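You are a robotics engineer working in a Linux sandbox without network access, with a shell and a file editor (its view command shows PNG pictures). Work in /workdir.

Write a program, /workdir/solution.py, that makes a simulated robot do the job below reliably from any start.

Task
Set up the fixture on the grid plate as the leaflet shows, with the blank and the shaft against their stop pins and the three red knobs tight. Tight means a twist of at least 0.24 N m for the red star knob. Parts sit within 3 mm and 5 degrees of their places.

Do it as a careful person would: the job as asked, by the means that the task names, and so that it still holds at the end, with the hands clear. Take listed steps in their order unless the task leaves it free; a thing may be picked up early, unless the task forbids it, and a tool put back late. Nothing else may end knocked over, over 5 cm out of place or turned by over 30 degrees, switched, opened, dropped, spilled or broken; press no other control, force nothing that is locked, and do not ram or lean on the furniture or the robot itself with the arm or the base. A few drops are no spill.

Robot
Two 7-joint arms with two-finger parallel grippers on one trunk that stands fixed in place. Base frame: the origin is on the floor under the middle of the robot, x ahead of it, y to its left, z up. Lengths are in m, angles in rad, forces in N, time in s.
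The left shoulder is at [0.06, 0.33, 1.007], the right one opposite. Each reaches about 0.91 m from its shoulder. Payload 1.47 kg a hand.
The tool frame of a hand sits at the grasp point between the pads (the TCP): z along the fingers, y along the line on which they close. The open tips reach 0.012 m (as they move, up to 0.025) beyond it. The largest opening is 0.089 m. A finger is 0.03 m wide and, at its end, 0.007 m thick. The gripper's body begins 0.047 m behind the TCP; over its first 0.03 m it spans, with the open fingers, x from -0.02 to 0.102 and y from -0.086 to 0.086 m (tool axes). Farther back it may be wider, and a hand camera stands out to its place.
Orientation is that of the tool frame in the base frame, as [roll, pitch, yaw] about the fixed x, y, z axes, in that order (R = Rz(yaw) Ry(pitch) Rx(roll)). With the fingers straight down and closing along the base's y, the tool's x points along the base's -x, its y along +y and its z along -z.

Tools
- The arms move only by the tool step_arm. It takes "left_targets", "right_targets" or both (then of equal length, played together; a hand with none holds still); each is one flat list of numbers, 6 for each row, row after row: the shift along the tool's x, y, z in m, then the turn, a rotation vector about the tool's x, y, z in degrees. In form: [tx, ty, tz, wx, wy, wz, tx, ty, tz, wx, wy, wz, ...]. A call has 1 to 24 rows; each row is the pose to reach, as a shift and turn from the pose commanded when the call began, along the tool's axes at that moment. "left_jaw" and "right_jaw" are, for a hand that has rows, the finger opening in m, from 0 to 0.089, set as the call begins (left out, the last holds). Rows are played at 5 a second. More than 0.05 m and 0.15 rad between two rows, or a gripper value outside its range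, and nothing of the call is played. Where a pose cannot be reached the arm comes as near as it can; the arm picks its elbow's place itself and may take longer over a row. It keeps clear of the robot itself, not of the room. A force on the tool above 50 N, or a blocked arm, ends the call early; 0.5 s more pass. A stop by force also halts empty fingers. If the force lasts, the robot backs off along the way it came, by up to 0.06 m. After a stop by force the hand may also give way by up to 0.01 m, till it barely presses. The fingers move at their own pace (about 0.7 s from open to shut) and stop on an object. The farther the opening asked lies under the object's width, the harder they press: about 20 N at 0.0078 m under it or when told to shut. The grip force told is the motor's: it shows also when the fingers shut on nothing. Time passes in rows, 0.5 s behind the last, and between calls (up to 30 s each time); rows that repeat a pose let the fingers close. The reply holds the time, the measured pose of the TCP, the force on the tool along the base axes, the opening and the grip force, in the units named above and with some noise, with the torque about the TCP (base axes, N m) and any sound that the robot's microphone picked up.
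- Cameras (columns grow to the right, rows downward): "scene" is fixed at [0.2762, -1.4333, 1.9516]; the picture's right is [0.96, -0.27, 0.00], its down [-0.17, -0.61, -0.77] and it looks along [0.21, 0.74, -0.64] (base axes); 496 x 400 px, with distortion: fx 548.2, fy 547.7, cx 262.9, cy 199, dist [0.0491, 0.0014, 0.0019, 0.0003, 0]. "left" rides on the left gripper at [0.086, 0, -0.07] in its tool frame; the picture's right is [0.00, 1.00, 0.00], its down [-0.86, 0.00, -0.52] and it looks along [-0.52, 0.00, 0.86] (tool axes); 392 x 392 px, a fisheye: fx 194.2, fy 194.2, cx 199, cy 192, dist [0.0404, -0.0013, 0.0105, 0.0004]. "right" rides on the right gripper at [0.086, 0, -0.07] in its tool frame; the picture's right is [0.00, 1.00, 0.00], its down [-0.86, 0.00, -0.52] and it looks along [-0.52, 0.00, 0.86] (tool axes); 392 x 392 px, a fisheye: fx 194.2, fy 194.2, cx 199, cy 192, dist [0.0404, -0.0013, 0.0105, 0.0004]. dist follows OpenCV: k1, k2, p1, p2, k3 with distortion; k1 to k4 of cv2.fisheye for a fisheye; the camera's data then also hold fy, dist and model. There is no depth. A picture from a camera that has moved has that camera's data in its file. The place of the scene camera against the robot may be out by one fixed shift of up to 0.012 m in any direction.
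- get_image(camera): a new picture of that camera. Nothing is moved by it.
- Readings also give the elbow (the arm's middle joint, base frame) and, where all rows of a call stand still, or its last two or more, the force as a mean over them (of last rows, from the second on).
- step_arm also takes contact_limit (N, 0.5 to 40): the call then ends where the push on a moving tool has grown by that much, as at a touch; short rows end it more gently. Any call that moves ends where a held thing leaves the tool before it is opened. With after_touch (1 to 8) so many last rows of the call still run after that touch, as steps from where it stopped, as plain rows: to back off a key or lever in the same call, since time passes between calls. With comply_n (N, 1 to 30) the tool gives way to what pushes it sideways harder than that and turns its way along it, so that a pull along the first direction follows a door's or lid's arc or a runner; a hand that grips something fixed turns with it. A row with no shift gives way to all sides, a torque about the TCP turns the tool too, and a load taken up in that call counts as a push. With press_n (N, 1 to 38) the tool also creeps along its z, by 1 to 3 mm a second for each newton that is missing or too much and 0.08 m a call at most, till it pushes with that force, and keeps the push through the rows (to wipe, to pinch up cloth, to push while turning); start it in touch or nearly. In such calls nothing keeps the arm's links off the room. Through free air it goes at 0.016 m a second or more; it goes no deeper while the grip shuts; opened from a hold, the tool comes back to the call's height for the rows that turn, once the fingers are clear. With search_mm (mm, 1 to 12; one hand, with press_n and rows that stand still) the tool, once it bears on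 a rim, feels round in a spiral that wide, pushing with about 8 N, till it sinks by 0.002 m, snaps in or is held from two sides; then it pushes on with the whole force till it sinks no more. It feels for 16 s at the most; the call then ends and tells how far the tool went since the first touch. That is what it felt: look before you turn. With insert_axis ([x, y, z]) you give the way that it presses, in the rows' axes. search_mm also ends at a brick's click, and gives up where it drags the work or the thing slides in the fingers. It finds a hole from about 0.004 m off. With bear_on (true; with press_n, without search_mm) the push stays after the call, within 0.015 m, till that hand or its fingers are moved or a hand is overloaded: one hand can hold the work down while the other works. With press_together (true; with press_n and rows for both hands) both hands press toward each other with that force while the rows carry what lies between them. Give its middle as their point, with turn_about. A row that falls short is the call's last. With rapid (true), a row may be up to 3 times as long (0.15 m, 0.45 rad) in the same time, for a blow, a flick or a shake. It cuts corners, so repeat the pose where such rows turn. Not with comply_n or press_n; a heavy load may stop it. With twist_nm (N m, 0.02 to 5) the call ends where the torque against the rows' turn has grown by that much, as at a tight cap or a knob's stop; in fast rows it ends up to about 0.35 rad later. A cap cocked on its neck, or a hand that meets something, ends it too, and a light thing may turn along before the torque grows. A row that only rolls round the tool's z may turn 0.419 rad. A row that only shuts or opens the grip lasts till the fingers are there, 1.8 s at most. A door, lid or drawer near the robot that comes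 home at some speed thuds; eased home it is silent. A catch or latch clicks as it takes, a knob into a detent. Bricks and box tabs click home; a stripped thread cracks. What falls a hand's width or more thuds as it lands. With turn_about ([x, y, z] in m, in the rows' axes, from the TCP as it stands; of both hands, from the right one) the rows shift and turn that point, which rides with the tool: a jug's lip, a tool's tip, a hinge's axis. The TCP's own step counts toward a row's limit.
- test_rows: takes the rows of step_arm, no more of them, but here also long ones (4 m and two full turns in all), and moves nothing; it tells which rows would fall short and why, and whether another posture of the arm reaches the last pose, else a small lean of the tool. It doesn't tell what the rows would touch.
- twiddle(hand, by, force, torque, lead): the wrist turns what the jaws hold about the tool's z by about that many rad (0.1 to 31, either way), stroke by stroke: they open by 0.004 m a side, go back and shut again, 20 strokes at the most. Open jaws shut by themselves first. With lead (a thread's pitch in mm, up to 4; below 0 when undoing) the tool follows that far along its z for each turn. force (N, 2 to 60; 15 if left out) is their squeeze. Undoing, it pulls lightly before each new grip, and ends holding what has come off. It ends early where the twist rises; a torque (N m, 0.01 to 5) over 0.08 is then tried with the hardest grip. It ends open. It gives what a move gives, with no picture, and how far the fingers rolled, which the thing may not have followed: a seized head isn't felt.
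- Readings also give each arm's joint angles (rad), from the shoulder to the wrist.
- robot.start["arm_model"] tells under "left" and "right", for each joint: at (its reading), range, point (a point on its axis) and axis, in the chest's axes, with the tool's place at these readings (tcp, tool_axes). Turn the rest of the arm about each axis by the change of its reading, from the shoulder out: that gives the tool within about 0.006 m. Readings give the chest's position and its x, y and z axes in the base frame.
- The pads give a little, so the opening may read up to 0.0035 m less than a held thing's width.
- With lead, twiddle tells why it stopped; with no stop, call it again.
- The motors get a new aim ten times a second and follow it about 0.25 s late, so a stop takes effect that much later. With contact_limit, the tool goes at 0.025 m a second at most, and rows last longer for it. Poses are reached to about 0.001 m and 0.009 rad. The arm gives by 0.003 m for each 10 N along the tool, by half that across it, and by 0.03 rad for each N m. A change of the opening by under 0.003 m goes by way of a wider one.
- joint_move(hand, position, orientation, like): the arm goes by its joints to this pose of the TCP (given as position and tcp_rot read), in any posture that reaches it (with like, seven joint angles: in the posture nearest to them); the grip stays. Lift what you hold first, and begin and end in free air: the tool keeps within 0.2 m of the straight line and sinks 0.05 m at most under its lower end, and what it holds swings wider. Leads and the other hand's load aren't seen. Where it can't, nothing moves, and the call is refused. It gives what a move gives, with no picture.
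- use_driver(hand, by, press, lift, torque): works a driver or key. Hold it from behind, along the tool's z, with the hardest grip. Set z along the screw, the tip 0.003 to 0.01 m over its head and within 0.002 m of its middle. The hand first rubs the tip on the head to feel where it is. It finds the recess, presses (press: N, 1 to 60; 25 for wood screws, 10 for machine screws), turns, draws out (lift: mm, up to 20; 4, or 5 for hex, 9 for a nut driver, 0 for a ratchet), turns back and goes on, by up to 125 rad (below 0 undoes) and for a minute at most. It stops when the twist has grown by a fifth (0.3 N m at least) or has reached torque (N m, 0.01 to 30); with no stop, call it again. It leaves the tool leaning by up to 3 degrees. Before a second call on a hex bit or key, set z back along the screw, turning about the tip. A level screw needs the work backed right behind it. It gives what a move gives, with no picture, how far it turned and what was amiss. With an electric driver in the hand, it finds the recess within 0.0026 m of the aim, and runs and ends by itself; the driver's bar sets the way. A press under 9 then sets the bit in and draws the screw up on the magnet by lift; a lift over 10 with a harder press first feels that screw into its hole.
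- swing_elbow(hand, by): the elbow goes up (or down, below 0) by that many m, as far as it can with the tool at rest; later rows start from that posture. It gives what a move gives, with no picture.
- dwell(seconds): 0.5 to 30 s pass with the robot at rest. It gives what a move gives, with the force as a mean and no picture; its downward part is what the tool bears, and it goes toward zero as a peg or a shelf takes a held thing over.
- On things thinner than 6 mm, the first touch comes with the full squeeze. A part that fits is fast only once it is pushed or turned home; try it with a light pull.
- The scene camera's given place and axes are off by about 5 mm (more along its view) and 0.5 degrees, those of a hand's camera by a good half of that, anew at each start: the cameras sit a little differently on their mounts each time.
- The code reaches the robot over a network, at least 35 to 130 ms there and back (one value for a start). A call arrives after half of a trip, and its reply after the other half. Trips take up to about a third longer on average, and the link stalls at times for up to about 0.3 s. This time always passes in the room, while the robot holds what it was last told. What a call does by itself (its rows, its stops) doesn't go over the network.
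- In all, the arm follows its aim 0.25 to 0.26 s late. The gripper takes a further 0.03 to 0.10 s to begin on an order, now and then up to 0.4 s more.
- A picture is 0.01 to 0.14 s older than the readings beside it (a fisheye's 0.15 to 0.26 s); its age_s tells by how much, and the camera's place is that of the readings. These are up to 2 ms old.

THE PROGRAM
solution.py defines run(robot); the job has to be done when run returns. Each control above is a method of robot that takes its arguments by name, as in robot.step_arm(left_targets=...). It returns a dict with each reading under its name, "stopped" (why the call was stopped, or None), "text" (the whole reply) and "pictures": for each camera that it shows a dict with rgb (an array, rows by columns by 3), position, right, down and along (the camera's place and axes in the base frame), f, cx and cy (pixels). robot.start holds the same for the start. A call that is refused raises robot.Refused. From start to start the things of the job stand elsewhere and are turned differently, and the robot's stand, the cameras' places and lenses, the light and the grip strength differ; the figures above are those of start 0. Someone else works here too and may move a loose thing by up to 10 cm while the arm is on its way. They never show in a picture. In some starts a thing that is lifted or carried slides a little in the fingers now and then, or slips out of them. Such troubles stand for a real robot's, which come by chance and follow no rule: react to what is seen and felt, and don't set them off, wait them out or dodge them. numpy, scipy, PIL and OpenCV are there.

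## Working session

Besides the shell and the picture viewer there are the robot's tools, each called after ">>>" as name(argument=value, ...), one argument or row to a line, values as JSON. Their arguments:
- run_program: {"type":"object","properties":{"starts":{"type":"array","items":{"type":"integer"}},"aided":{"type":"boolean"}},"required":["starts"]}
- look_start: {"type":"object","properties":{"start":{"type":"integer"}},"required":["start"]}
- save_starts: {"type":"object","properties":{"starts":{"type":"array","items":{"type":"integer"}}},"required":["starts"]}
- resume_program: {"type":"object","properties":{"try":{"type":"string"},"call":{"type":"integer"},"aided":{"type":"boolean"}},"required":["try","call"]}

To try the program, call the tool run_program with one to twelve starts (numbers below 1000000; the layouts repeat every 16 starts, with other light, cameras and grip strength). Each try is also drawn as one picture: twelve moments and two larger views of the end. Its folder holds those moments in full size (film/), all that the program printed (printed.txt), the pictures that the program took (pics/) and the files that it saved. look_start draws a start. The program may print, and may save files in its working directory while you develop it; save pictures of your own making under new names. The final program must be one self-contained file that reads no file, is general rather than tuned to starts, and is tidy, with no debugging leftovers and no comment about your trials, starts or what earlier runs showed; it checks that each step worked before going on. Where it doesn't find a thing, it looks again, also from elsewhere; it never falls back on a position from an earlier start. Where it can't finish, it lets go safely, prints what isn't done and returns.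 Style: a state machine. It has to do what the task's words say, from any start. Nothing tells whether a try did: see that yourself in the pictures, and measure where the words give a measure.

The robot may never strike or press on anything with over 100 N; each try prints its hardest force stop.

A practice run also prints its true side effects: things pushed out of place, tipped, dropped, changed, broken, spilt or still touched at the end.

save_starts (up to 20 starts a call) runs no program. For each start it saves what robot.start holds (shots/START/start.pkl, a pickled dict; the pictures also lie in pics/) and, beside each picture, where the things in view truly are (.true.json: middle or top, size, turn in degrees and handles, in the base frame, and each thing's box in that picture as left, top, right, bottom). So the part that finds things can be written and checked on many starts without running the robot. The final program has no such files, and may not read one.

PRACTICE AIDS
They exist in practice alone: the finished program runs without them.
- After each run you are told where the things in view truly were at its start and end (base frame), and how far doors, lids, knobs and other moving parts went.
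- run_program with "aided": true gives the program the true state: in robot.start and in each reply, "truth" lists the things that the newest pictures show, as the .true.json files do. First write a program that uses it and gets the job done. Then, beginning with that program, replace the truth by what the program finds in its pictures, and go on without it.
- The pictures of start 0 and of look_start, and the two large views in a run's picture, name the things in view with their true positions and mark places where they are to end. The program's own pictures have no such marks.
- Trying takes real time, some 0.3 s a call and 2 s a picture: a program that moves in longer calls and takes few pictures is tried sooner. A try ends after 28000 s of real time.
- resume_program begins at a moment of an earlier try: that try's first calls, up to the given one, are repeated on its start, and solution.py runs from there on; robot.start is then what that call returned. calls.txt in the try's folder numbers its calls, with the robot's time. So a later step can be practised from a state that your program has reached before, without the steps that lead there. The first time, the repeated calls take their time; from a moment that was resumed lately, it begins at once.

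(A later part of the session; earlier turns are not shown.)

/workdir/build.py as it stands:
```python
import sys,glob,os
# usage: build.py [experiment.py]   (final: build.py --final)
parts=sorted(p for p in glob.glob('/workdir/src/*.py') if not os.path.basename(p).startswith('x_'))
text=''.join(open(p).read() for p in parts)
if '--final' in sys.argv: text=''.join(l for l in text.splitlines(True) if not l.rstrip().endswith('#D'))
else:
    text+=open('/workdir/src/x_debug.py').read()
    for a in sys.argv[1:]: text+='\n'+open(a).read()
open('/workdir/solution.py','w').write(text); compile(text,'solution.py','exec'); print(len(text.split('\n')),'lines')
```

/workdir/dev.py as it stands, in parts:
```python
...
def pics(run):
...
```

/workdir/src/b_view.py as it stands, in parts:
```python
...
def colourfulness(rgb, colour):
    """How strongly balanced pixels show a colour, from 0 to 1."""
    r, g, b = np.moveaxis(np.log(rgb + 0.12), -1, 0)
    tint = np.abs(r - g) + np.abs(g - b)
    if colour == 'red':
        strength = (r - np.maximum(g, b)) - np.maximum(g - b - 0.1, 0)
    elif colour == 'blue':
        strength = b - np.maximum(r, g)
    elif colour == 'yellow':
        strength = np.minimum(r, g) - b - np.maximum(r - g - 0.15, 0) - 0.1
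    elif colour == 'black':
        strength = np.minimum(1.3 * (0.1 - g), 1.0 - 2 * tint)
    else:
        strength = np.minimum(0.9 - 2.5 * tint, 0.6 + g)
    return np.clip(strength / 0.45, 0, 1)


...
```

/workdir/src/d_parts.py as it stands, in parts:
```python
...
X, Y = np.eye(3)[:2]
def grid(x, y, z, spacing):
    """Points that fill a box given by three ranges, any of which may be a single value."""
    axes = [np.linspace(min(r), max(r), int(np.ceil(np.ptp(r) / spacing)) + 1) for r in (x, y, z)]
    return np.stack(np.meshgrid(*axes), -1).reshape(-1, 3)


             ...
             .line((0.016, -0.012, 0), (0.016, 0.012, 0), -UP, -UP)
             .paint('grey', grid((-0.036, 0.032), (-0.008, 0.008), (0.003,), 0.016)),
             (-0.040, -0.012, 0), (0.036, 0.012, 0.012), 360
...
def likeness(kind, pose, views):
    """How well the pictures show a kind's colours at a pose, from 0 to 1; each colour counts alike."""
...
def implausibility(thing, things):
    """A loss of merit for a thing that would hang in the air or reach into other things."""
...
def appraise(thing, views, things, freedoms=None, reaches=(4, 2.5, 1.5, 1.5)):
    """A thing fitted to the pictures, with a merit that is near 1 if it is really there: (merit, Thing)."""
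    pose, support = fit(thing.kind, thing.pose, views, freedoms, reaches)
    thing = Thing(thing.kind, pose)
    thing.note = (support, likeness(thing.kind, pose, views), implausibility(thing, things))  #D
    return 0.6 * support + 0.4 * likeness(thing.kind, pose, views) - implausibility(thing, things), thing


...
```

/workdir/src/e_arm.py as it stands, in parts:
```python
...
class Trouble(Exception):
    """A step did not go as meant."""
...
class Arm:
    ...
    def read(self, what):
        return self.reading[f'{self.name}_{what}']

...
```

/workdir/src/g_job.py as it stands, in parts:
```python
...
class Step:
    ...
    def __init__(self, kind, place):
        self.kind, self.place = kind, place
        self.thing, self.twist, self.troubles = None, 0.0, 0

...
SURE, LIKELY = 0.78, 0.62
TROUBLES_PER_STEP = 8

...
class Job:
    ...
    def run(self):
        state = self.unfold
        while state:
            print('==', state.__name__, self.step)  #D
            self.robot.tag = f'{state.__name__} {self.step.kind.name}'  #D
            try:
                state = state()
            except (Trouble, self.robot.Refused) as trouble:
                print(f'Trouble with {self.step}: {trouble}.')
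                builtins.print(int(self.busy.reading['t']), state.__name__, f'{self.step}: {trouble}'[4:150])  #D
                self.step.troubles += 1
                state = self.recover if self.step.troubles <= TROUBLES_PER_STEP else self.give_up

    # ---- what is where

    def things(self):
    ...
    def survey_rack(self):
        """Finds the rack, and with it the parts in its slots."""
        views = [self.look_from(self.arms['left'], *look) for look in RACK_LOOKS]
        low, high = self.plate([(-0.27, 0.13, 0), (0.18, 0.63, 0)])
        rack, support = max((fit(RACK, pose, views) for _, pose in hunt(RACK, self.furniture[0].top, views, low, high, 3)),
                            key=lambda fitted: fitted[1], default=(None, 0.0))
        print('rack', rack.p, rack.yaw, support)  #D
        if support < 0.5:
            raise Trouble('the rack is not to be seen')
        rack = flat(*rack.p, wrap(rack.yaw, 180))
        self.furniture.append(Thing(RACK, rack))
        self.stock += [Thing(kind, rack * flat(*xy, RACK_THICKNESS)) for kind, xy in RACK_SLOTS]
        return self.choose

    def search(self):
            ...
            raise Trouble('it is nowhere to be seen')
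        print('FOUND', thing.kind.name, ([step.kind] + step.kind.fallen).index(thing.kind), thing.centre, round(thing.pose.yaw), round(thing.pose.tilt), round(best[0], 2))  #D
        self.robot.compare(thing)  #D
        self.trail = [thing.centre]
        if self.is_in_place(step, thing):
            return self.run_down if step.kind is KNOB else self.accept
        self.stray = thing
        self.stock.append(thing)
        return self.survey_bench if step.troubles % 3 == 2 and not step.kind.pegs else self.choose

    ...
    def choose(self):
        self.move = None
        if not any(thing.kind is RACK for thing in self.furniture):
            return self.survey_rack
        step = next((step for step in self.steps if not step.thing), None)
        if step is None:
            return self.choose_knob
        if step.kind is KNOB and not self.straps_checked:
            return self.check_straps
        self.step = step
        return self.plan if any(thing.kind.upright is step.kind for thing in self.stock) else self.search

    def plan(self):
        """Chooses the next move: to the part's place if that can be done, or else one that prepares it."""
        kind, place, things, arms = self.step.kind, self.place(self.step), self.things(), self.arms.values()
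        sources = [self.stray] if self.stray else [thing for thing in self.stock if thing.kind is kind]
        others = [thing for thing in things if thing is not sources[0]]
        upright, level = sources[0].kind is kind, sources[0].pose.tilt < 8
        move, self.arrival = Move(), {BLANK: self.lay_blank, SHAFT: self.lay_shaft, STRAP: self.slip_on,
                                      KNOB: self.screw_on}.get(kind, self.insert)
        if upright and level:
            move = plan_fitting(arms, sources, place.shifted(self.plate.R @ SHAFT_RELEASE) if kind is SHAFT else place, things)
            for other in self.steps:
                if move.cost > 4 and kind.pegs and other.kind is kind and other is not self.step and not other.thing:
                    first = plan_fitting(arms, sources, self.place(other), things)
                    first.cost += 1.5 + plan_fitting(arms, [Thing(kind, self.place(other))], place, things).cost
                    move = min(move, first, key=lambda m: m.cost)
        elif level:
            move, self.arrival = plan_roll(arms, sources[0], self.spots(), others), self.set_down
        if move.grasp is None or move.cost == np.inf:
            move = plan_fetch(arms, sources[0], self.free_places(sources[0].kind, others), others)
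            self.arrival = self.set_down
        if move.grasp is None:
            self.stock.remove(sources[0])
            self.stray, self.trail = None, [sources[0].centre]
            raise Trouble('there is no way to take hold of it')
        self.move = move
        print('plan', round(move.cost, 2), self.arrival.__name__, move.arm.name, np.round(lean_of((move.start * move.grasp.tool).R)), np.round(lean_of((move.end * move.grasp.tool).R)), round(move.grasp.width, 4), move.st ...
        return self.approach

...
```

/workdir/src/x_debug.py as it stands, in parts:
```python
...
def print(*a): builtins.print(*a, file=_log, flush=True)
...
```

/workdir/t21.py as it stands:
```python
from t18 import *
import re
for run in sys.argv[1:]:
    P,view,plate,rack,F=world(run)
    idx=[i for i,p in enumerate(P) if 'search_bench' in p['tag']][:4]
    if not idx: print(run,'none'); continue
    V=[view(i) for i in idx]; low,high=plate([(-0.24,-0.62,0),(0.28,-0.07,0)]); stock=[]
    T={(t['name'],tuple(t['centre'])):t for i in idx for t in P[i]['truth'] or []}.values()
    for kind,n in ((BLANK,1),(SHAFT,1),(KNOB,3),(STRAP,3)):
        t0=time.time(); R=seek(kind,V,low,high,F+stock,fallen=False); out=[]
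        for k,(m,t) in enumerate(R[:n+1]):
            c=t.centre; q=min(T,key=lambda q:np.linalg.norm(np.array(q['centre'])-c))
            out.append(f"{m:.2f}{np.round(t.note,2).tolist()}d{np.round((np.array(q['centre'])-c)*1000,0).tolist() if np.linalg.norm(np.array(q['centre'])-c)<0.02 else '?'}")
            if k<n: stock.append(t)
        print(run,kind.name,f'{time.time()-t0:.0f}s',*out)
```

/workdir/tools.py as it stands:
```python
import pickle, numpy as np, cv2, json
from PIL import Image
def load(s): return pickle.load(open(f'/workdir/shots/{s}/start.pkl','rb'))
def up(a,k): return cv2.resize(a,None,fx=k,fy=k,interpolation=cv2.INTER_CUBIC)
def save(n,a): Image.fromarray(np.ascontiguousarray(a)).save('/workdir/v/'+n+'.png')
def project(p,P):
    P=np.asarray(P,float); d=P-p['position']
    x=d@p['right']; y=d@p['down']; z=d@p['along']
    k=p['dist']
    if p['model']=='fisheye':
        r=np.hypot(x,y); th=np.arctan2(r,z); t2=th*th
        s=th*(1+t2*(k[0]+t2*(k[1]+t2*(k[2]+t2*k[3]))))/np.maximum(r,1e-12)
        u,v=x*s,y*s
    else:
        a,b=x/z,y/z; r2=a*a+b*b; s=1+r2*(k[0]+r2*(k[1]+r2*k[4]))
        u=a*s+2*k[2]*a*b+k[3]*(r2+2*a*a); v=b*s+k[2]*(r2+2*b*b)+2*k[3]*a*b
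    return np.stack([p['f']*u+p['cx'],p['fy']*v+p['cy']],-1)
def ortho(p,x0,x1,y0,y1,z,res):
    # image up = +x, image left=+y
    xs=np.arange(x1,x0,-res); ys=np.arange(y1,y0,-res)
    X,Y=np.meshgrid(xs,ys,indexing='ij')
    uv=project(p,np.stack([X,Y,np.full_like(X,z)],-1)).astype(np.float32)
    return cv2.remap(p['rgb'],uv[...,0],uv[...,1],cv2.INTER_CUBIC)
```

View /workdir/v/a.png

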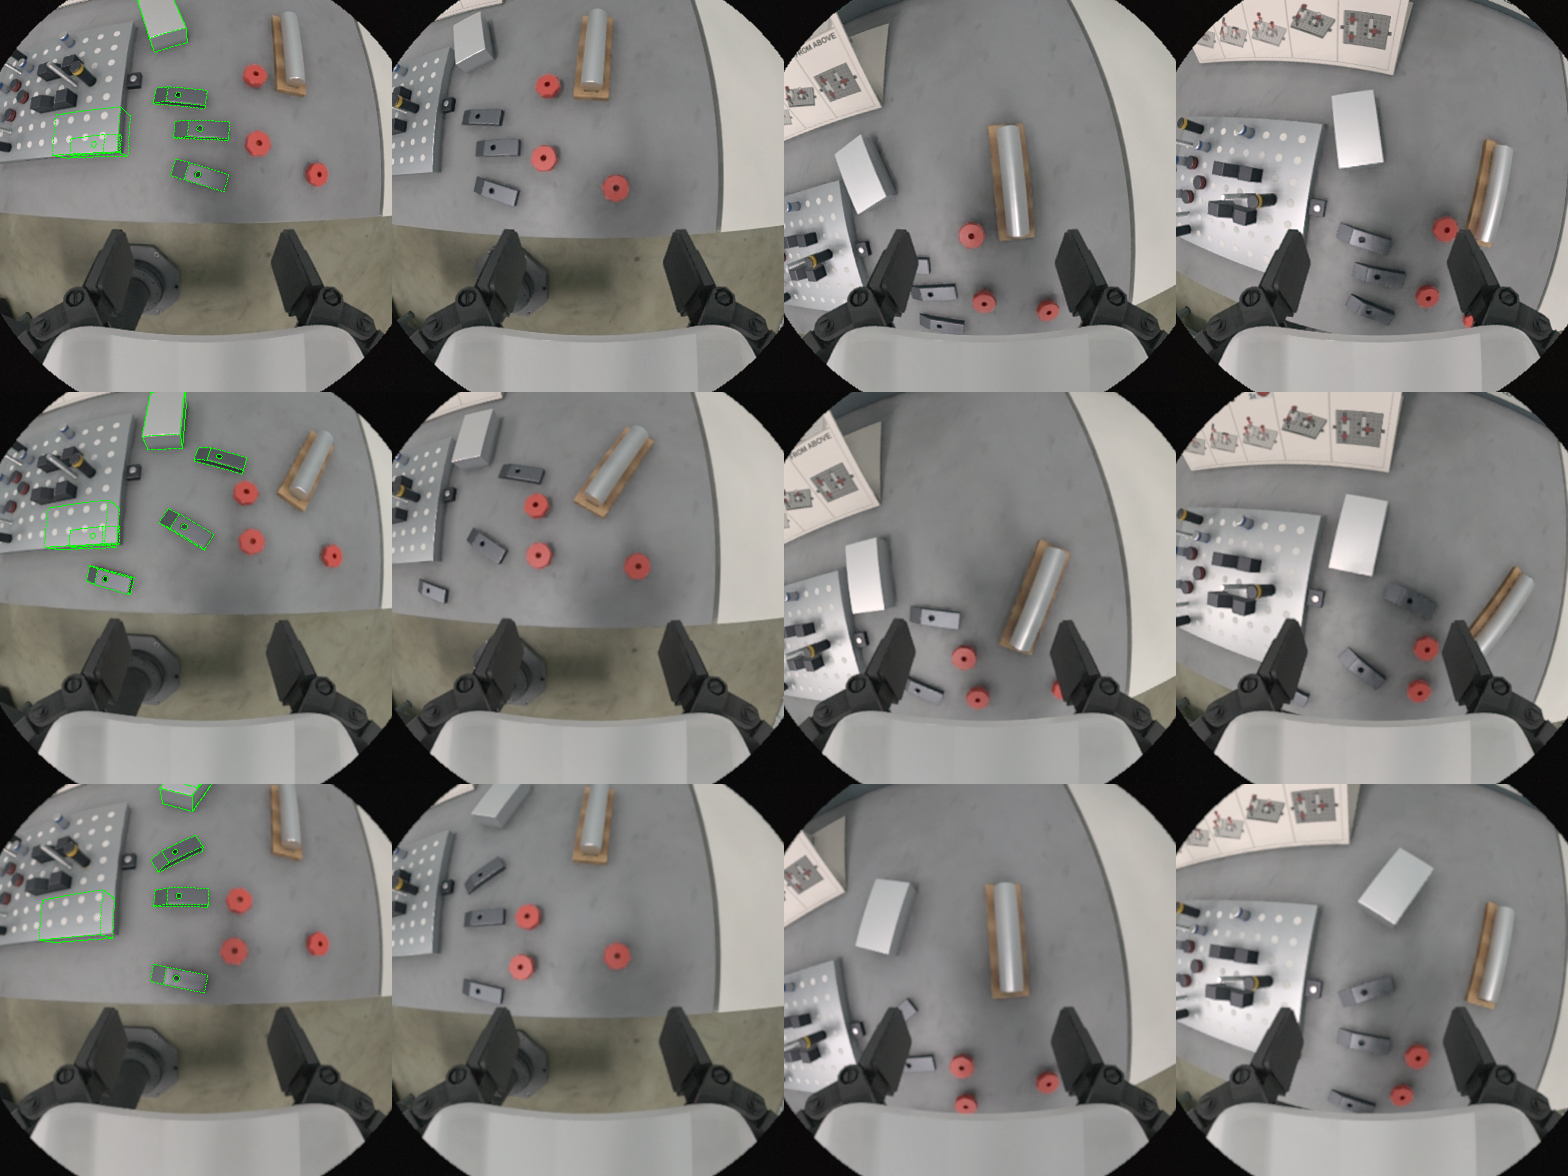

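```bash
cd /workdir && python3 - <<'E'
import re
def sub(f,a,b,n=1):
    t=open(f).read(); assert t.count(a)>=1,(f,a); open(f,'w').write(t.replace(a,b) if n==0 else t.replace(a,b,n))
sub('src/b_view.py',"""    else:
        strength = np.minimum(0.9 - 2.5 * tint, 0.6 + g)""","""    elif colour == 'steel':
        strength = np.minimum(1.0 - 2.5 * tint, 1.5 * (0.5 - g))
    else:
        strength = np.minimum(0.9 - 2.5 * tint, 0.6 + g)""")
sub('src/d_parts.py',".paint('grey', grid((-0.036, 0.032)",".paint('steel', grid((-0.036, 0.032)")
sub('src/d_parts.py',"""    thing.note = (support, likeness(thing.kind, pose, views), implausibility(thing, things))  #D
    return 0.6 * support + 0.4 * likeness(thing.kind, pose, views) - implausibility(thing, things), thing""",
"""    thing.note = (support, likeness(thing.kind, pose, views), implausibility(thing, things))  #D
    paint = min(likeness(thing.kind, pose, views), support + 0.35)
    return 0.6 * support + 0.4 * paint - implausibility(thing, things), thing""")
f='src/g_job.py'
sub(f,"self.thing, self.twist, self.troubles = None, 0.0, 0","self.thing, self.twist, self.tries = None, 0.0, 0")
sub(f,"TROUBLES_PER_STEP = 8","TRIES_PER_STEP = 20")
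sub(f,"""                self.step.troubles += 1
                state = self.recover if self.step.troubles <= TROUBLES_PER_STEP else self.give_up""","""                self.step.tries += 1
                state = self.recover if self.step.tries <= TRIES_PER_STEP else self.give_up""")
sub(f,"print('rack', rack.p, rack.yaw, support)  #D","print('rack', rack and (rack.p, rack.yaw), support)  #D")
sub(f,"return self.survey_bench if step.troubles % 3 == 2 and not step.kind.pegs else self.choose","return self.survey_bench if step.tries % 4 == 3 and not step.kind.pegs else self.choose")
sub(f,"""        kind, place, things, arms = self.step.kind""","""        self.step.tries += 1
        if self.step.tries > TRIES_PER_STEP:
            return self.give_up
        kind, place, things, arms = self.step.kind""")
sub(f,"""        self.step.troubles += 1
        self.move = None
        return self.search

    def sits_well""","""        self.move = None
        raise Trouble('it does not sit in its place')

    def sits_well""")
sub(f,"""                step.troubles += 1
                return self.search if step.troubles <= TROUBLES_PER_STEP else self.give_up
""","""                raise Trouble('it has not stayed in its place')
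""")
E
grep -n troubles src/g_job.py; python3 t21.py 019_start1 019_start6 | cut -c1-200; python3 t18.py 020_start28; python3 build.py
```

```text
019_start1 blank 3s 0.89[0.83, 0.99, 0.0]d[0.0, -0.0, 0.0] 0.51[0.37, 1.0, 0.0]d?
019_start1 shaft 6s 0.94[0.9, 0.98, 0.0]d[1.0, -1.0, 0.0] 0.47[0.33, 1.0, 0.0]d?
019_start1 star knob 0s 0.92[0.87, 1.0, 0.0]d? 0.91[0.86, 1.0, 0.0]d? 0.91[0.85, 1.0, 0.0]d? 0.19[0.31, 0.01, 0.0]d?
019_start1 strap clamp 3s 0.89[0.83, 0.97, 0.0]d[-0.0, -2.0, 0.0] 0.87[0.79, 1.0, 0.0]d[-1.0, -2.0, 0.0] 0.83[0.78, 0.91, 0.0]d? 0.47[0.33, 0.81, 0.0]d?
019_start6 blank 2s 0.87[0.78, 1.0, 0.0]d[1.0, 1.0, -0.0] 0.44[0.3, 1.0, 0.0]d?
019_start6 shaft 6s 0.90[0.85, 0.99, 0.0]d[2.0, 1.0, -0.0]
019_start6 star knob 0s 0.95[0.91, 1.0, 0.0]d? 0.93[0.89, 1.0, 0.0]d? 0.92[0.86, 1.0, 0.0]d? 0.17[0.28, 0.01, 0.0]d?
019_start6 strap clamp 3s 0.89[0.82, 1.0, 0.0]d? 0.87[0.79, 0.99, 0.0]d[0.0, -1.0, -0.0] 0.85[0.76, 0.98, 0.0]d[1.0, -1.0, -0.0] 0.44[0.3, 0.78, 0.0]d?
28 11 rest pad way1 m0.91 [0.85 1.   0.  ] [0.005 0.011] z0.740 tilt0 alt 0.00 other 0.58 2s [([0.005, 0.005], 90)]
28 18 rest pad way0 m0.89 [0.91 1.   0.  ] [0.001 0.   ] z0.775 tilt9 alt 0.00 other 0.60 1s [([0.0, 0.0], 0)]
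28 25 stop pin way1 m0.86 [0.78 0.99 0.  ] [-0.036  0.01 ] z0.762 tilt0 alt 0.00 other 0.56 2s [([-0.03, 0.008], 90)]
28 29 stop pin way1 m0.81 [0.72 0.93 0.  ] [0.023 0.024] z0.740 tilt0 alt 0.00 other 0.55 2s [([0.017, 0.026], 90)]
28 33 stop pin way1 m0.73 [0.6  0.98 0.01] [0.006 0.015] z0.740 tilt0 alt 0.00 other 0.54 2s [([0.002, 0.011], 90)]
28 40 heel post way1 m0.74 [0.63 0.91 0.  ] [-0.059  0.004] z0.740 tilt0 alt 0.00 other 0.53 3s [([-0.053, 0.002], 90)]
28 44 heel post way1 m0.86 [0.79 0.95 0.  ] [ 0.007 -0.036] z0.762 tilt0 alt 0.00 other 0.47 3s [([0.005, -0.027], 90)]
28 48 vee block way1 m0.82 [0.9  1.   0.12] [-0.012 -0.042] z0.762 tilt0 alt 0.00 other 0.59 5s [([-0.018, -0.043], 90)]
28 52 vee block way0 m0.87 [0.79 1.   0.  ] [-0.001 -0.002] z0.774 tilt0 alt 0.00 other 0.00 4s [([-0.001, -0.001], 0)]
28 60 shaft way0 m0.98 [0.97 1.   0.  ] [-0.129 -0.089] z0.740 tilt0 alt 0.00 other 0.00 2s [([-0.129, -0.088], 8)]
28 64 blank way0 m0.89 [0.83 1.   0.  ] [-0.001 -0.01 ] z0.740 tilt0 alt 0.00 other 0.52 2s [([0.0, -0.01], 0)]
28 68 strap cla way4 m0.62 [0.61 0.96 0.12] [-0.064 -0.068] z0.740 tilt0 alt 0.00 other 0.59 7s [([0.189, -0.003], 180)]
28 72 strap cla way1 m0.89 [0.88 0.9  0.  ] [-0.007  0.002] z0.762 tilt0 alt 0.00 other 0.62 7s [([-0.008, 0.001], 180)]
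1832 lines
```

>>> run_program(
  starts=[1,5,6,7,8,9,10,15],
  aided=true,
)

```text
start 1: the program ran to its end; ended at 7 s after 5 calls; force stops 0; side effects: none; picture: runs/021_start1/film.png
truly, at the start (base frame, m): red-banded rest pad middle [0.572, 0.358, 0.76], turned -74.0 degrees; red-banded rest pad middle [0.586, 0.309, 0.76], turned -74.0 degrees; red-banded rest pad middle [0.6, 0.26, 0.76], turned -74.0 degrees; blue-banded stop pin middle [0.614, 0.211, 0.768], turned -74.0 degrees; blue-banded stop pin middle [0.628, 0.162, 0.768], turned -74.0 degrees; blue-banded stop pin middle [0.627, 0.374, 0.768], turned -74.0 degrees; blue-banded stop pin middle [0.642, 0.325, 0.768], turned -74.0 degrees; yellow-banded heel post middle [0.656, 0.276, 0.778], turned -74.0 degrees; yellow-banded heel post middle [0.67, 0.227, 0.778], turned -74.0 degrees; yellow-banded heel post middle [0.684, 0.178, 0.778], turned -74.0 degrees; black vee block middle [0.697, 0.35, 0.768], turned -74.0 degrees; black vee block middle [0.73, 0.235, 0.768], turned -74.0 degrees; square aluminium blank middle [0.814, -0.283, 0.758], turned -91.0 degrees; turned aluminium shaft middle [0.744, -0.516, 0.763], turned -121.0 degrees; steel strap clamp middle [0.555, -0.204, 0.746], turned -104.0 degrees; steel strap clamp middle [0.627, -0.319, 0.746], turned -122.0 degrees
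truly, at the end (base frame, m): red-banded rest pad middle [0.572, 0.358, 0.76], turned -74.0 degrees; red-banded rest pad middle [0.586, 0.309, 0.76], turned -74.0 degrees; red-banded rest pad middle [0.6, 0.26, 0.76], turned -74.0 degrees; blue-banded stop pin middle [0.614, 0.211, 0.768], turned -74.0 degrees; blue-banded stop pin middle [0.628, 0.162, 0.768], turned -74.0 degrees; blue-banded stop pin middle [0.627, 0.374, 0.768], turned -74.0 degrees; blue-banded stop pin middle [0.642, 0.325, 0.768], turned -74.0 degrees; yellow-banded heel post middle [0.656, 0.276, 0.778], turned -74.0 degrees; yellow-banded heel post middle [0.67, 0.227, 0.778], turned -74.0 degrees; yellow-banded heel post middle [0.684, 0.178, 0.778], turned -74.0 degrees; black vee block middle [0.697, 0.35, 0.768], turned -74.0 degrees; black vee block middle [0.73, 0.235, 0.768], turned -74.0 degrees; square aluminium blank middle [0.814, -0.283, 0.758], turned -91.0 degrees; turned aluminium shaft middle [0.744, -0.516, 0.763], turned -121.0 degrees; steel strap clamp middle [0.555, -0.204, 0.746], turned -104.0 degrees; steel strap clamp middle [0.627, -0.319, 0.746], turned -122.0 degrees
builtins.print(int(self.busy.reading['t']), state.__name__, f'{self.step}: {trouble}'[4:150])  #D
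                       ^^^^^^^^^^^^^^^^^
AttributeError: 'NoneType' object has no attribute 'reading'

start 5: the program ran to its end; ended at 2285 s after 1282 calls; force stops 0; side effects: none; picture: runs/021_start5/film.png
truly, at the start (base frame, m): red-banded rest pad middle [0.629, 0.39, 0.76], turned -89.0 degrees; red-banded rest pad middle [0.63, 0.339, 0.76], turned -89.0 degrees; red-banded rest pad middle [0.632, 0.288, 0.76], turned -89.0 degrees; blue-banded stop pin middle [0.633, 0.237, 0.768], turned -89.0 degrees; blue-banded stop pin middle [0.634, 0.186, 0.768], turned -89.0 degrees; blue-banded stop pin middle [0.687, 0.391, 0.768], turned -89.0 degrees; blue-banded stop pin middle [0.688, 0.34, 0.768], turned -89.0 degrees; yellow-banded heel post middle [0.689, 0.29, 0.778], turned -89.0 degrees; yellow-banded heel post middle [0.691, 0.239, 0.778], turned -89.0 degrees; yellow-banded heel post middle [0.692, 0.188, 0.778], turned -89.0 degrees; black vee block middle [0.748, 0.351, 0.768], turned -89.0 degrees; black vee block middle [0.751, 0.231, 0.768], turned -89.0 degrees; square aluminium blank middle [0.795, -0.301, 0.758], turned -102.0 degrees; turned aluminium shaft middle [0.736, -0.517, 0.763], turned -112.0 degrees; steel strap clamp middle [0.564, -0.295, 0.746], turned -76.0 degrees; steel strap clamp middle [0.614, -0.293, 0.746], turned -89.0 degrees
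truly, at the end (base frame, m): red-banded rest pad middle [0.72, -0.02, 0.762], turned -100.0 degrees; blue-banded stop pin middle [0.78, -0.02, 0.77], turned -55.0 degrees; blue-banded stop pin middle [0.81, -0.11, 0.77], turned -109.0 degrees; blue-banded stop pin middle [0.69, 0.041, 0.77], turned -169.0 degrees; blue-banded stop pin middle [0.75, 0.04, 0.77], turned -146.0 degrees; yellow-banded heel post middle [0.63, 0.01, 0.78], turned -99.0 degrees; yellow-banded heel post middle [0.81, 0.01, 0.78], turned -80.0 degrees; yellow-banded heel post middle [0.72, -0.17, 0.78], turned -49.0 degrees; black vee block middle [0.75, -0.11, 0.77], turned -90.0 degrees; black vee block middle [0.69, -0.11, 0.77], turned -90.0 degrees; square aluminium blank middle [0.722, 0.005, 0.792], turned -90.0 degrees; turned aluminium shaft middle [0.732, -0.11, 0.795], turned -90.0 degrees; steel strap clamp middle [0.783, 0.01, 0.816], turned -8.0 degrees; steel strap clamp middle [0.659, 0.01, 0.816], turned -179.0 degrees; steel strap clamp middle [0.72, -0.141, 0.816], turned -90.0 degrees; red star knob middle [0.78, 0.01, 0.833], turned -42.0 degrees
652 check blank at row 0, column 3: it does not sit in its place
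916 screw_on star knob at row 2, column 3: the right arm did not get through: out of reach
918 recover star knob at row 2, column 3: it slipped out of the fingers
1678 tighten star knob at row 2, column 3: it is not tight
2000 tighten star knob at row 2, column 3: it is not tight
END: the strap clamp at row 2, column 3 not in place
left 0 twists [np.float64(0.33), np.float64(0.34), np.float64(0.31)]

start 6: the program ran to its end; ended at 7 s after 5 calls; force stops 0; side effects: none; picture: runs/021_start6/film.png
truly, at the start (base frame, m): red-banded rest pad middle [0.578, 0.305, 0.76], turned -63.0 degrees; red-banded rest pad middle [0.6, 0.259, 0.76], turned -63.0 degrees; red-banded rest pad middle [0.623, 0.213, 0.76], turned -63.0 degrees; blue-banded stop pin middle [0.646, 0.168, 0.768], turned -63.0 degrees; blue-banded stop pin middle [0.669, 0.122, 0.768], turned -63.0 degrees; blue-banded stop pin middle [0.629, 0.331, 0.768], turned -63.0 degrees; blue-banded stop pin middle [0.652, 0.285, 0.768], turned -63.0 degrees; yellow-banded heel post middle [0.675, 0.239, 0.778], turned -63.0 degrees; yellow-banded heel post middle [0.698, 0.194, 0.778], turned -63.0 degrees; yellow-banded heel post middle [0.721, 0.148, 0.778], turned -63.0 degrees; black vee block middle [0.702, 0.32, 0.768], turned -63.0 degrees; black vee block middle [0.756, 0.213, 0.768], turned -63.0 degrees; square aluminium blank middle [0.876, -0.327, 0.758], turned -115.0 degrees; turned aluminium shaft middle [0.814, -0.489, 0.763], turned -97.0 degrees; steel strap clamp middle [0.544, -0.313, 0.746], turned -101.0 degrees; steel strap clamp middle [0.656, -0.316, 0.746], turned -92.0 degrees
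truly, at the end (base frame, m): red-banded rest pad middle [0.578, 0.305, 0.76], turned -63.0 degrees; red-banded rest pad middle [0.6, 0.259, 0.76], turned -63.0 degrees; red-banded rest pad middle [0.623, 0.213, 0.76], turned -63.0 degrees; blue-banded stop pin middle [0.646, 0.168, 0.768], turned -63.0 degrees; blue-banded stop pin middle [0.669, 0.122, 0.768], turned -63.0 degrees; blue-banded stop pin middle [0.629, 0.331, 0.768], turned -63.0 degrees; blue-banded stop pin middle [0.652, 0.285, 0.768], turned -63.0 degrees; yellow-banded heel post middle [0.675, 0.239, 0.778], turned -63.0 degrees; yellow-banded heel post middle [0.698, 0.194, 0.778], turned -63.0 degrees; yellow-banded heel post middle [0.721, 0.148, 0.778], turned -63.0 degrees; black vee block middle [0.702, 0.32, 0.768], turned -63.0 degrees; black vee block middle [0.756, 0.213, 0.768], turned -63.0 degrees; square aluminium blank middle [0.876, -0.327, 0.758], turned -115.0 degrees; turned aluminium shaft middle [0.814, -0.489, 0.763], turned -97.0 degrees; steel strap clamp middle [0.544, -0.313, 0.746], turned -101.0 degrees; steel strap clamp middle [0.656, -0.316, 0.746], turned -92.0 degrees
builtins.print(int(self.busy.reading['t']), state.__name__, f'{self.step}: {trouble}'[4:150])  #D
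                       ^^^^^^^^^^^^^^^^^
AttributeError: 'NoneType' object has no attribute 'reading'

start 7: the program ran to its end; ended at 1685 s after 925 calls; force stops 0; side effects: none; picture: runs/021_start7/film.png
truly, at the start (base frame, m): red-banded rest pad middle [0.679, 0.4, 0.76], turned -100.0 degrees; red-banded rest pad middle [0.671, 0.349, 0.76], turned -100.0 degrees; red-banded rest pad middle [0.662, 0.299, 0.76], turned -100.0 degrees; blue-banded stop pin middle [0.653, 0.249, 0.768], turned -100.0 degrees; blue-banded stop pin middle [0.645, 0.199, 0.768], turned -100.0 degrees; blue-banded stop pin middle [0.736, 0.39, 0.768], turned -100.0 degrees; blue-banded stop pin middle [0.728, 0.34, 0.768], turned -100.0 degrees; yellow-banded heel post middle [0.719, 0.289, 0.778], turned -100.0 degrees; yellow-banded heel post middle [0.71, 0.239, 0.778], turned -100.0 degrees; yellow-banded heel post middle [0.702, 0.189, 0.778], turned -100.0 degrees; black vee block middle [0.788, 0.338, 0.768], turned -100.0 degrees; black vee block middle [0.768, 0.22, 0.768], turned -100.0 degrees; square aluminium blank middle [0.867, -0.338, 0.758], turned -84.0 degrees; turned aluminium shaft middle [0.736, -0.517, 0.763], turned -79.0 degrees; steel strap clamp middle [0.551, -0.283, 0.746], turned -101.0 degrees; steel strap clamp middle [0.626, -0.332, 0.746], turned -111.0 degrees
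truly, at the end (base frame, m): red-banded rest pad middle [0.72, -0.02, 0.762], turned -124.0 degrees; blue-banded stop pin middle [0.781, -0.02, 0.77], turned -71.0 degrees; blue-banded stop pin middle [0.81, -0.11, 0.77], turned -120.0 degrees; blue-banded stop pin middle [0.69, 0.041, 0.771], turned -169.0 degrees; blue-banded stop pin middle [0.75, 0.04, 0.77], turned -169.0 degrees; yellow-banded heel post middle [0.63, 0.01, 0.78], turned -120.0 degrees; yellow-banded heel post middle [0.81, 0.01, 0.78], turned -90.0 degrees; yellow-banded heel post middle [0.72, -0.17, 0.78], turned -59.0 degrees; black vee block middle [0.69, -0.11, 0.77], turned -90.0 degrees; black vee block middle [0.75, -0.11, 0.77], turned -90.0 degrees; square aluminium blank middle [0.723, 0.005, 0.792], turned -91.0 degrees; turned aluminium shaft middle [0.732, -0.11, 0.795], turned -90.0 degrees; steel strap clamp middle [0.781, 0.009, 0.816], turned 0.0 degrees; steel strap clamp middle [0.72, -0.141, 0.816], turned -89.0 degrees; steel strap clamp middle [0.657, 0.011, 0.816], turned -180.0 degrees; red star knob middle [0.66, 0.01, 0.833], turned 2.0 degrees
630 check shaft at row 0, column -1: it does not sit in its place
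END: the shaft at row 0, column -1 not in place
left 0 twists [np.float64(0.32), np.float64(0.31), np.float64(0.33)]

start 8: the program ran to its end; ended at 1918 s after 1015 calls; force stops 0; side effects: none; picture: runs/021_start8/film.png
truly, at the start (base frame, m): red-banded rest pad middle [0.569, 0.354, 0.76], turned -65.0 degrees; red-banded rest pad middle [0.59, 0.308, 0.76], turned -65.0 degrees; red-banded rest pad middle [0.612, 0.262, 0.76], turned -65.0 degrees; blue-banded stop pin middle [0.634, 0.216, 0.768], turned -65.0 degrees; blue-banded stop pin middle [0.655, 0.17, 0.768], turned -65.0 degrees; blue-banded stop pin middle [0.621, 0.379, 0.768], turned -65.0 degrees; blue-banded stop pin middle [0.643, 0.333, 0.768], turned -65.0 degrees; yellow-banded heel post middle [0.664, 0.287, 0.778], turned -65.0 degrees; yellow-banded heel post middle [0.686, 0.241, 0.778], turned -65.0 degrees; yellow-banded heel post middle [0.708, 0.195, 0.778], turned -65.0 degrees; black vee block middle [0.693, 0.367, 0.768], turned -65.0 degrees; black vee block middle [0.744, 0.258, 0.768], turned -65.0 degrees; square aluminium blank middle [0.845, -0.28, 0.758], turned -91.0 degrees; turned aluminium shaft middle [0.864, -0.4, 0.763], turned -59.0 degrees; steel strap clamp middle [0.561, -0.286, 0.746], turned -94.0 degrees; steel strap clamp middle [0.618, -0.31, 0.746], turned -87.0 degrees
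truly, at the end (base frame, m): red-banded rest pad middle [0.72, -0.02, 0.762], turned -60.0 degrees; blue-banded stop pin middle [0.78, -0.02, 0.77], turned -34.0 degrees; blue-banded stop pin middle [0.81, -0.11, 0.77], turned -80.0 degrees; blue-banded stop pin middle [0.75, 0.041, 0.77], turned -144.0 degrees; blue-banded stop pin middle [0.69, 0.041, 0.77], turned -146.0 degrees; yellow-banded heel post middle [0.81, 0.01, 0.78], turned -60.0 degrees; yellow-banded heel post middle [0.63, 0.01, 0.78], turned -79.0 degrees; yellow-banded heel post middle [0.72, -0.17, 0.78], turned -30.0 degrees; black vee block middle [0.75, -0.11, 0.77], turned -90.0 degrees; black vee block middle [0.69, -0.11, 0.77], turned -90.0 degrees; square aluminium blank middle [0.723, 0.005, 0.792], turned -90.0 degrees; turned aluminium shaft middle [0.732, -0.11, 0.795], turned -90.0 degrees; steel strap clamp middle [0.781, 0.01, 0.816], turned 0.0 degrees; steel strap clamp middle [0.719, -0.143, 0.816], turned -90.0 degrees; steel strap clamp middle [0.658, 0.011, 0.816], turned -179.0 degrees; red star knob middle [0.66, 0.01, 0.833], turned 35.0 degrees
793 pick strap clamp at row -2, column 3: the fingers do not hold it
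1256 run_down star knob at row 2, column 3: it does not seat
left 0 twists [np.float64(0.38), np.float64(0.35), np.float64(0.32)]

start 9: the program ran to its end; ended at 7 s after 5 calls; force stops 0; side effects: none; picture: runs/021_start9/film.png
truly, at the start (base frame, m): red-banded rest pad middle [0.573, 0.313, 0.76], turned -75.0 degrees; red-banded rest pad middle [0.586, 0.264, 0.76], turned -75.0 degrees; red-banded rest pad middle [0.599, 0.215, 0.76], turned -75.0 degrees; blue-banded stop pin middle [0.612, 0.165, 0.768], turned -75.0 degrees; blue-banded stop pin middle [0.626, 0.116, 0.768], turned -75.0 degrees; blue-banded stop pin middle [0.629, 0.328, 0.768], turned -75.0 degrees; blue-banded stop pin middle [0.642, 0.279, 0.768], turned -75.0 degrees; yellow-banded heel post middle [0.655, 0.23, 0.778], turned -75.0 degrees; yellow-banded heel post middle [0.668, 0.18, 0.778], turned -75.0 degrees; yellow-banded heel post middle [0.682, 0.131, 0.778], turned -75.0 degrees; black vee block middle [0.698, 0.303, 0.768], turned -75.0 degrees; black vee block middle [0.729, 0.187, 0.768], turned -75.0 degrees; square aluminium blank middle [0.846, -0.337, 0.758], turned -76.0 degrees; turned aluminium shaft middle [0.826, -0.515, 0.763], turned -73.0 degrees; steel strap clamp middle [0.579, -0.259, 0.746], turned -79.0 degrees; steel strap clamp middle [0.634, -0.289, 0.746], turned -92.0 degrees
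truly, at the end (base frame, m): red-banded rest pad middle [0.573, 0.313, 0.76], turned -75.0 degrees; red-banded rest pad middle [0.586, 0.264, 0.76], turned -75.0 degrees; red-banded rest pad middle [0.599, 0.215, 0.76], turned -75.0 degrees; blue-banded stop pin middle [0.612, 0.165, 0.768], turned -75.0 degrees; blue-banded stop pin middle [0.626, 0.116, 0.768], turned -75.0 degrees; blue-banded stop pin middle [0.629, 0.328, 0.768], turned -75.0 degrees; blue-banded stop pin middle [0.642, 0.279, 0.768], turned -75.0 degrees; yellow-banded heel post middle [0.655, 0.23, 0.778], turned -75.0 degrees; yellow-banded heel post middle [0.668, 0.18, 0.778], turned -75.0 degrees; yellow-banded heel post middle [0.682, 0.131, 0.778], turned -75.0 degrees; black vee block middle [0.698, 0.303, 0.768], turned -75.0 degrees; black vee block middle [0.729, 0.187, 0.768], turned -75.0 degrees; square aluminium blank middle [0.846, -0.337, 0.758], turned -76.0 degrees; turned aluminium shaft middle [0.826, -0.515, 0.763], turned -73.0 degrees; steel strap clamp middle [0.579, -0.259, 0.746], turned -79.0 degrees; steel strap clamp middle [0.634, -0.289, 0.746], turned -92.0 degrees
builtins.print(int(self.busy.reading['t']), state.__name__, f'{self.step}: {trouble}'[4:150])  #D
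                       ^^^^^^^^^^^^^^^^^
AttributeError: 'NoneType' object has no attribute 'reading'

start 10: the program ran to its end; ended at 8 s after 5 calls; force stops 0; side effects: none; picture: runs/021_start10/film.png
truly, at the start (base frame, m): red-banded rest pad middle [0.62, 0.357, 0.76], turned -74.0 degrees; red-banded rest pad middle [0.634, 0.308, 0.76], turned -74.0 degrees; red-banded rest pad middle [0.648, 0.259, 0.76], turned -74.0 degrees; blue-banded stop pin middle [0.662, 0.21, 0.768], turned -74.0 degrees; blue-banded stop pin middle [0.676, 0.161, 0.768], turned -74.0 degrees; blue-banded stop pin middle [0.676, 0.373, 0.768], turned -74.0 degrees; blue-banded stop pin middle [0.69, 0.324, 0.768], turned -74.0 degrees; yellow-banded heel post middle [0.704, 0.275, 0.778], turned -74.0 degrees; yellow-banded heel post middle [0.718, 0.226, 0.778], turned -74.0 degrees; yellow-banded heel post middle [0.732, 0.177, 0.778], turned -74.0 degrees; black vee block middle [0.745, 0.349, 0.768], turned -74.0 degrees; black vee block middle [0.778, 0.234, 0.768], turned -74.0 degrees; square aluminium blank middle [0.876, -0.316, 0.758], turned -73.0 degrees; turned aluminium shaft middle [0.758, -0.514, 0.763], turned -116.0 degrees; steel strap clamp middle [0.584, -0.293, 0.746], turned -92.0 degrees; steel strap clamp middle [0.652, -0.333, 0.746], turned -87.0 degrees
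truly, at the end (base frame, m): red-banded rest pad middle [0.62, 0.357, 0.76], turned -74.0 degrees; red-banded rest pad middle [0.634, 0.308, 0.76], turned -74.0 degrees; red-banded rest pad middle [0.648, 0.259, 0.76], turned -74.0 degrees; blue-banded stop pin middle [0.662, 0.21, 0.768], turned -74.0 degrees; blue-banded stop pin middle [0.676, 0.161, 0.768], turned -74.0 degrees; blue-banded stop pin middle [0.676, 0.373, 0.768], turned -74.0 degrees; blue-banded stop pin middle [0.69, 0.324, 0.768], turned -74.0 degrees; yellow-banded heel post middle [0.704, 0.275, 0.778], turned -74.0 degrees; yellow-banded heel post middle [0.718, 0.226, 0.778], turned -74.0 degrees; yellow-banded heel post middle [0.732, 0.177, 0.778], turned -74.0 degrees; black vee block middle [0.745, 0.349, 0.768], turned -74.0 degrees; black vee block middle [0.778, 0.234, 0.768], turned -74.0 degrees; square aluminium blank middle [0.876, -0.316, 0.758], turned -73.0 degrees; turned aluminium shaft middle [0.758, -0.514, 0.763], turned -116.0 degrees; steel strap clamp middle [0.584, -0.293, 0.746], turned -92.0 degrees; steel strap clamp middle [0.652, -0.333, 0.746], turned -87.0 degrees
builtins.print(int(self.busy.reading['t']), state.__name__, f'{self.step}: {trouble}'[4:150])  #D
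                       ^^^^^^^^^^^^^^^^^
AttributeError: 'NoneType' object has no attribute 'reading'

start 15: the program ran to its end; ended at 1934 s after 1053 calls; force stops 0; side effects: none; picture: runs/021_start15/film.png
truly, at the start (base frame, m): red-banded rest pad middle [0.605, 0.327, 0.76], turned -79.0 degrees; red-banded rest pad middle [0.615, 0.277, 0.76], turned -79.0 degrees; red-banded rest pad middle [0.624, 0.227, 0.76], turned -79.0 degrees; blue-banded stop pin middle [0.634, 0.176, 0.768], turned -79.0 degrees; blue-banded stop pin middle [0.643, 0.126, 0.768], turned -79.0 degrees; blue-banded stop pin middle [0.662, 0.338, 0.768], turned -79.0 degrees; blue-banded stop pin middle [0.672, 0.287, 0.768], turned -79.0 degrees; yellow-banded heel post middle [0.681, 0.237, 0.778], turned -79.0 degrees; yellow-banded heel post middle [0.691, 0.187, 0.778], turned -79.0 degrees; yellow-banded heel post middle [0.7, 0.137, 0.778], turned -79.0 degrees; black vee block middle [0.729, 0.307, 0.768], turned -79.0 degrees; black vee block middle [0.751, 0.19, 0.768], turned -79.0 degrees; square aluminium blank middle [0.85, -0.35, 0.758], turned -95.0 degrees; turned aluminium shaft middle [0.854, -0.516, 0.763], turned -59.0 degrees; steel strap clamp middle [0.563, -0.288, 0.746], turned -101.0 degrees; steel strap clamp middle [0.638, -0.321, 0.746], turned -104.0 degrees
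truly, at the end (base frame, m): red-banded rest pad middle [0.72, -0.02, 0.762], turned -50.0 degrees; blue-banded stop pin middle [0.811, -0.11, 0.77], turned -101.0 degrees; blue-banded stop pin middle [0.781, -0.02, 0.771], turned -56.0 degrees; blue-banded stop pin middle [0.75, 0.041, 0.77], turned -148.0 degrees; blue-banded stop pin middle [0.69, 0.04, 0.77], turned -148.0 degrees; yellow-banded heel post middle [0.81, 0.01, 0.78], turned -70.0 degrees; yellow-banded heel post middle [0.63, 0.01, 0.78], turned -91.0 degrees; yellow-banded heel post middle [0.72, -0.17, 0.78], turned -30.0 degrees; black vee block middle [0.75, -0.11, 0.77], turned -90.0 degrees; black vee block middle [0.69, -0.11, 0.77], turned -90.0 degrees; square aluminium blank middle [0.723, 0.005, 0.792], turned -90.0 degrees; turned aluminium shaft middle [0.733, -0.11, 0.795], turned -90.0 degrees; steel strap clamp middle [0.72, -0.142, 0.816], turned -90.0 degrees; steel strap clamp middle [0.783, 0.01, 0.816], turned 0.0 degrees; steel strap clamp middle [0.658, 0.01, 0.816], turned -178.0 degrees; red star knob middle [0.72, -0.14, 0.833], turned -36.0 degrees
670 check blank at row 0, column 3: it does not sit in its place
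735 check blank at row 0, column 3: it does not sit in its place
877 check strap clamp at row 0, column -2: it does not sit in its place
955 check strap clamp at row -2, column 3: it does not sit in its place
END: the strap clamp at row 0, column -2 not in place
left 0 twists [np.float64(0.36), np.float64(0.35), np.float64(0.31)]
```

```bash
cd /workdir
cat runs/021_start1/log.txt | cut -c1-200 | head; grep -n -B3 -A8 'spot_plate' src_old19/g_job.py; cat > q.py <<'E'
from dev import *
P=pics('021_start1'); Q=pics('021_start6')
save('a',np.vstack([np.hstack([p['rgb'][:392,:392] if p['cam']!='scene' else p['rgb'][:392] for p in X[:3]]) for X in (P,Q)]))
E
python3 q.py
```

```text
== unfold the rest pad at row 1, column 3
  #1 3.2 join r n0 [0.61, -0.53, 0.9864] [-10.3, 11.8, 0.1] F[-0.3, 0.5, 0.5] T[-0.02, -0.04, -0.04] o0.089 g0.0 q[-0.0, 0.2, -0.4, 1.8, 0.2, 1.0, -0.3]   
  #2 6.5 join l n0 [0.6101, 0.5304, 0.9868] [10.0, 11.8, -0.1] F[1.0, 0.0, 0.0] T[-0.04, 0.04, 0.06] o0.0888 g0.0 q[-0.3, 0.2, -0.1, 1.8, 0.1, 1.0, -0.2]   
== find_plate the rest pad at row 1, column 3
  #3 pic 0 scene
  #4 pic 1 right
  #5 pic 2 left
Trouble with the rest pad at row 1, column 3: the grid plate is not to be seen.
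Traceback (most recent call last):
  File "solution.py", line 1204, in run
101-        return self.find_plate
102-
103-    def find_plate(self):
104:        self.plate = spot_plate(View(self.robot.start['pictures']['scene']))
105-        views = {name: [self.look_from(arm, *look) for look in PLATE_LOOKS[name]] for name, arm in self.arms.items()}
106:        self.plate, mounts, misfit = calibrate(views, spot_plate(views['right'][0]), {n: a.mount for n, a in self.arms.items()})
107-        print('plate', self.plate.p, self.plate.yaw, misfit)  #D
108-        for name, mount in mounts.items():
109-            self.arms[name].mount = mount
110-        self.bench = self.plate.p[2] - PLATE_THICKNESS
111-        self.furniture = [Thing(BENCH, flat(*self.plate.p[:2], self.bench)), Thing(PLATE, self.plate.shifted(-PLATE_THICKNESS * UP))]
112-        self.furniture += [Thing(PLATE_CLAMP, self.plate * flat(0, side * 0.160, -PLATE_THICKNESS)) for side in (-1, 1)]
113-        self.furniture += [Thing(STUD, self.plate * Pose(hole(ij))) for ij in STUDS]
114-        return self.choose
```

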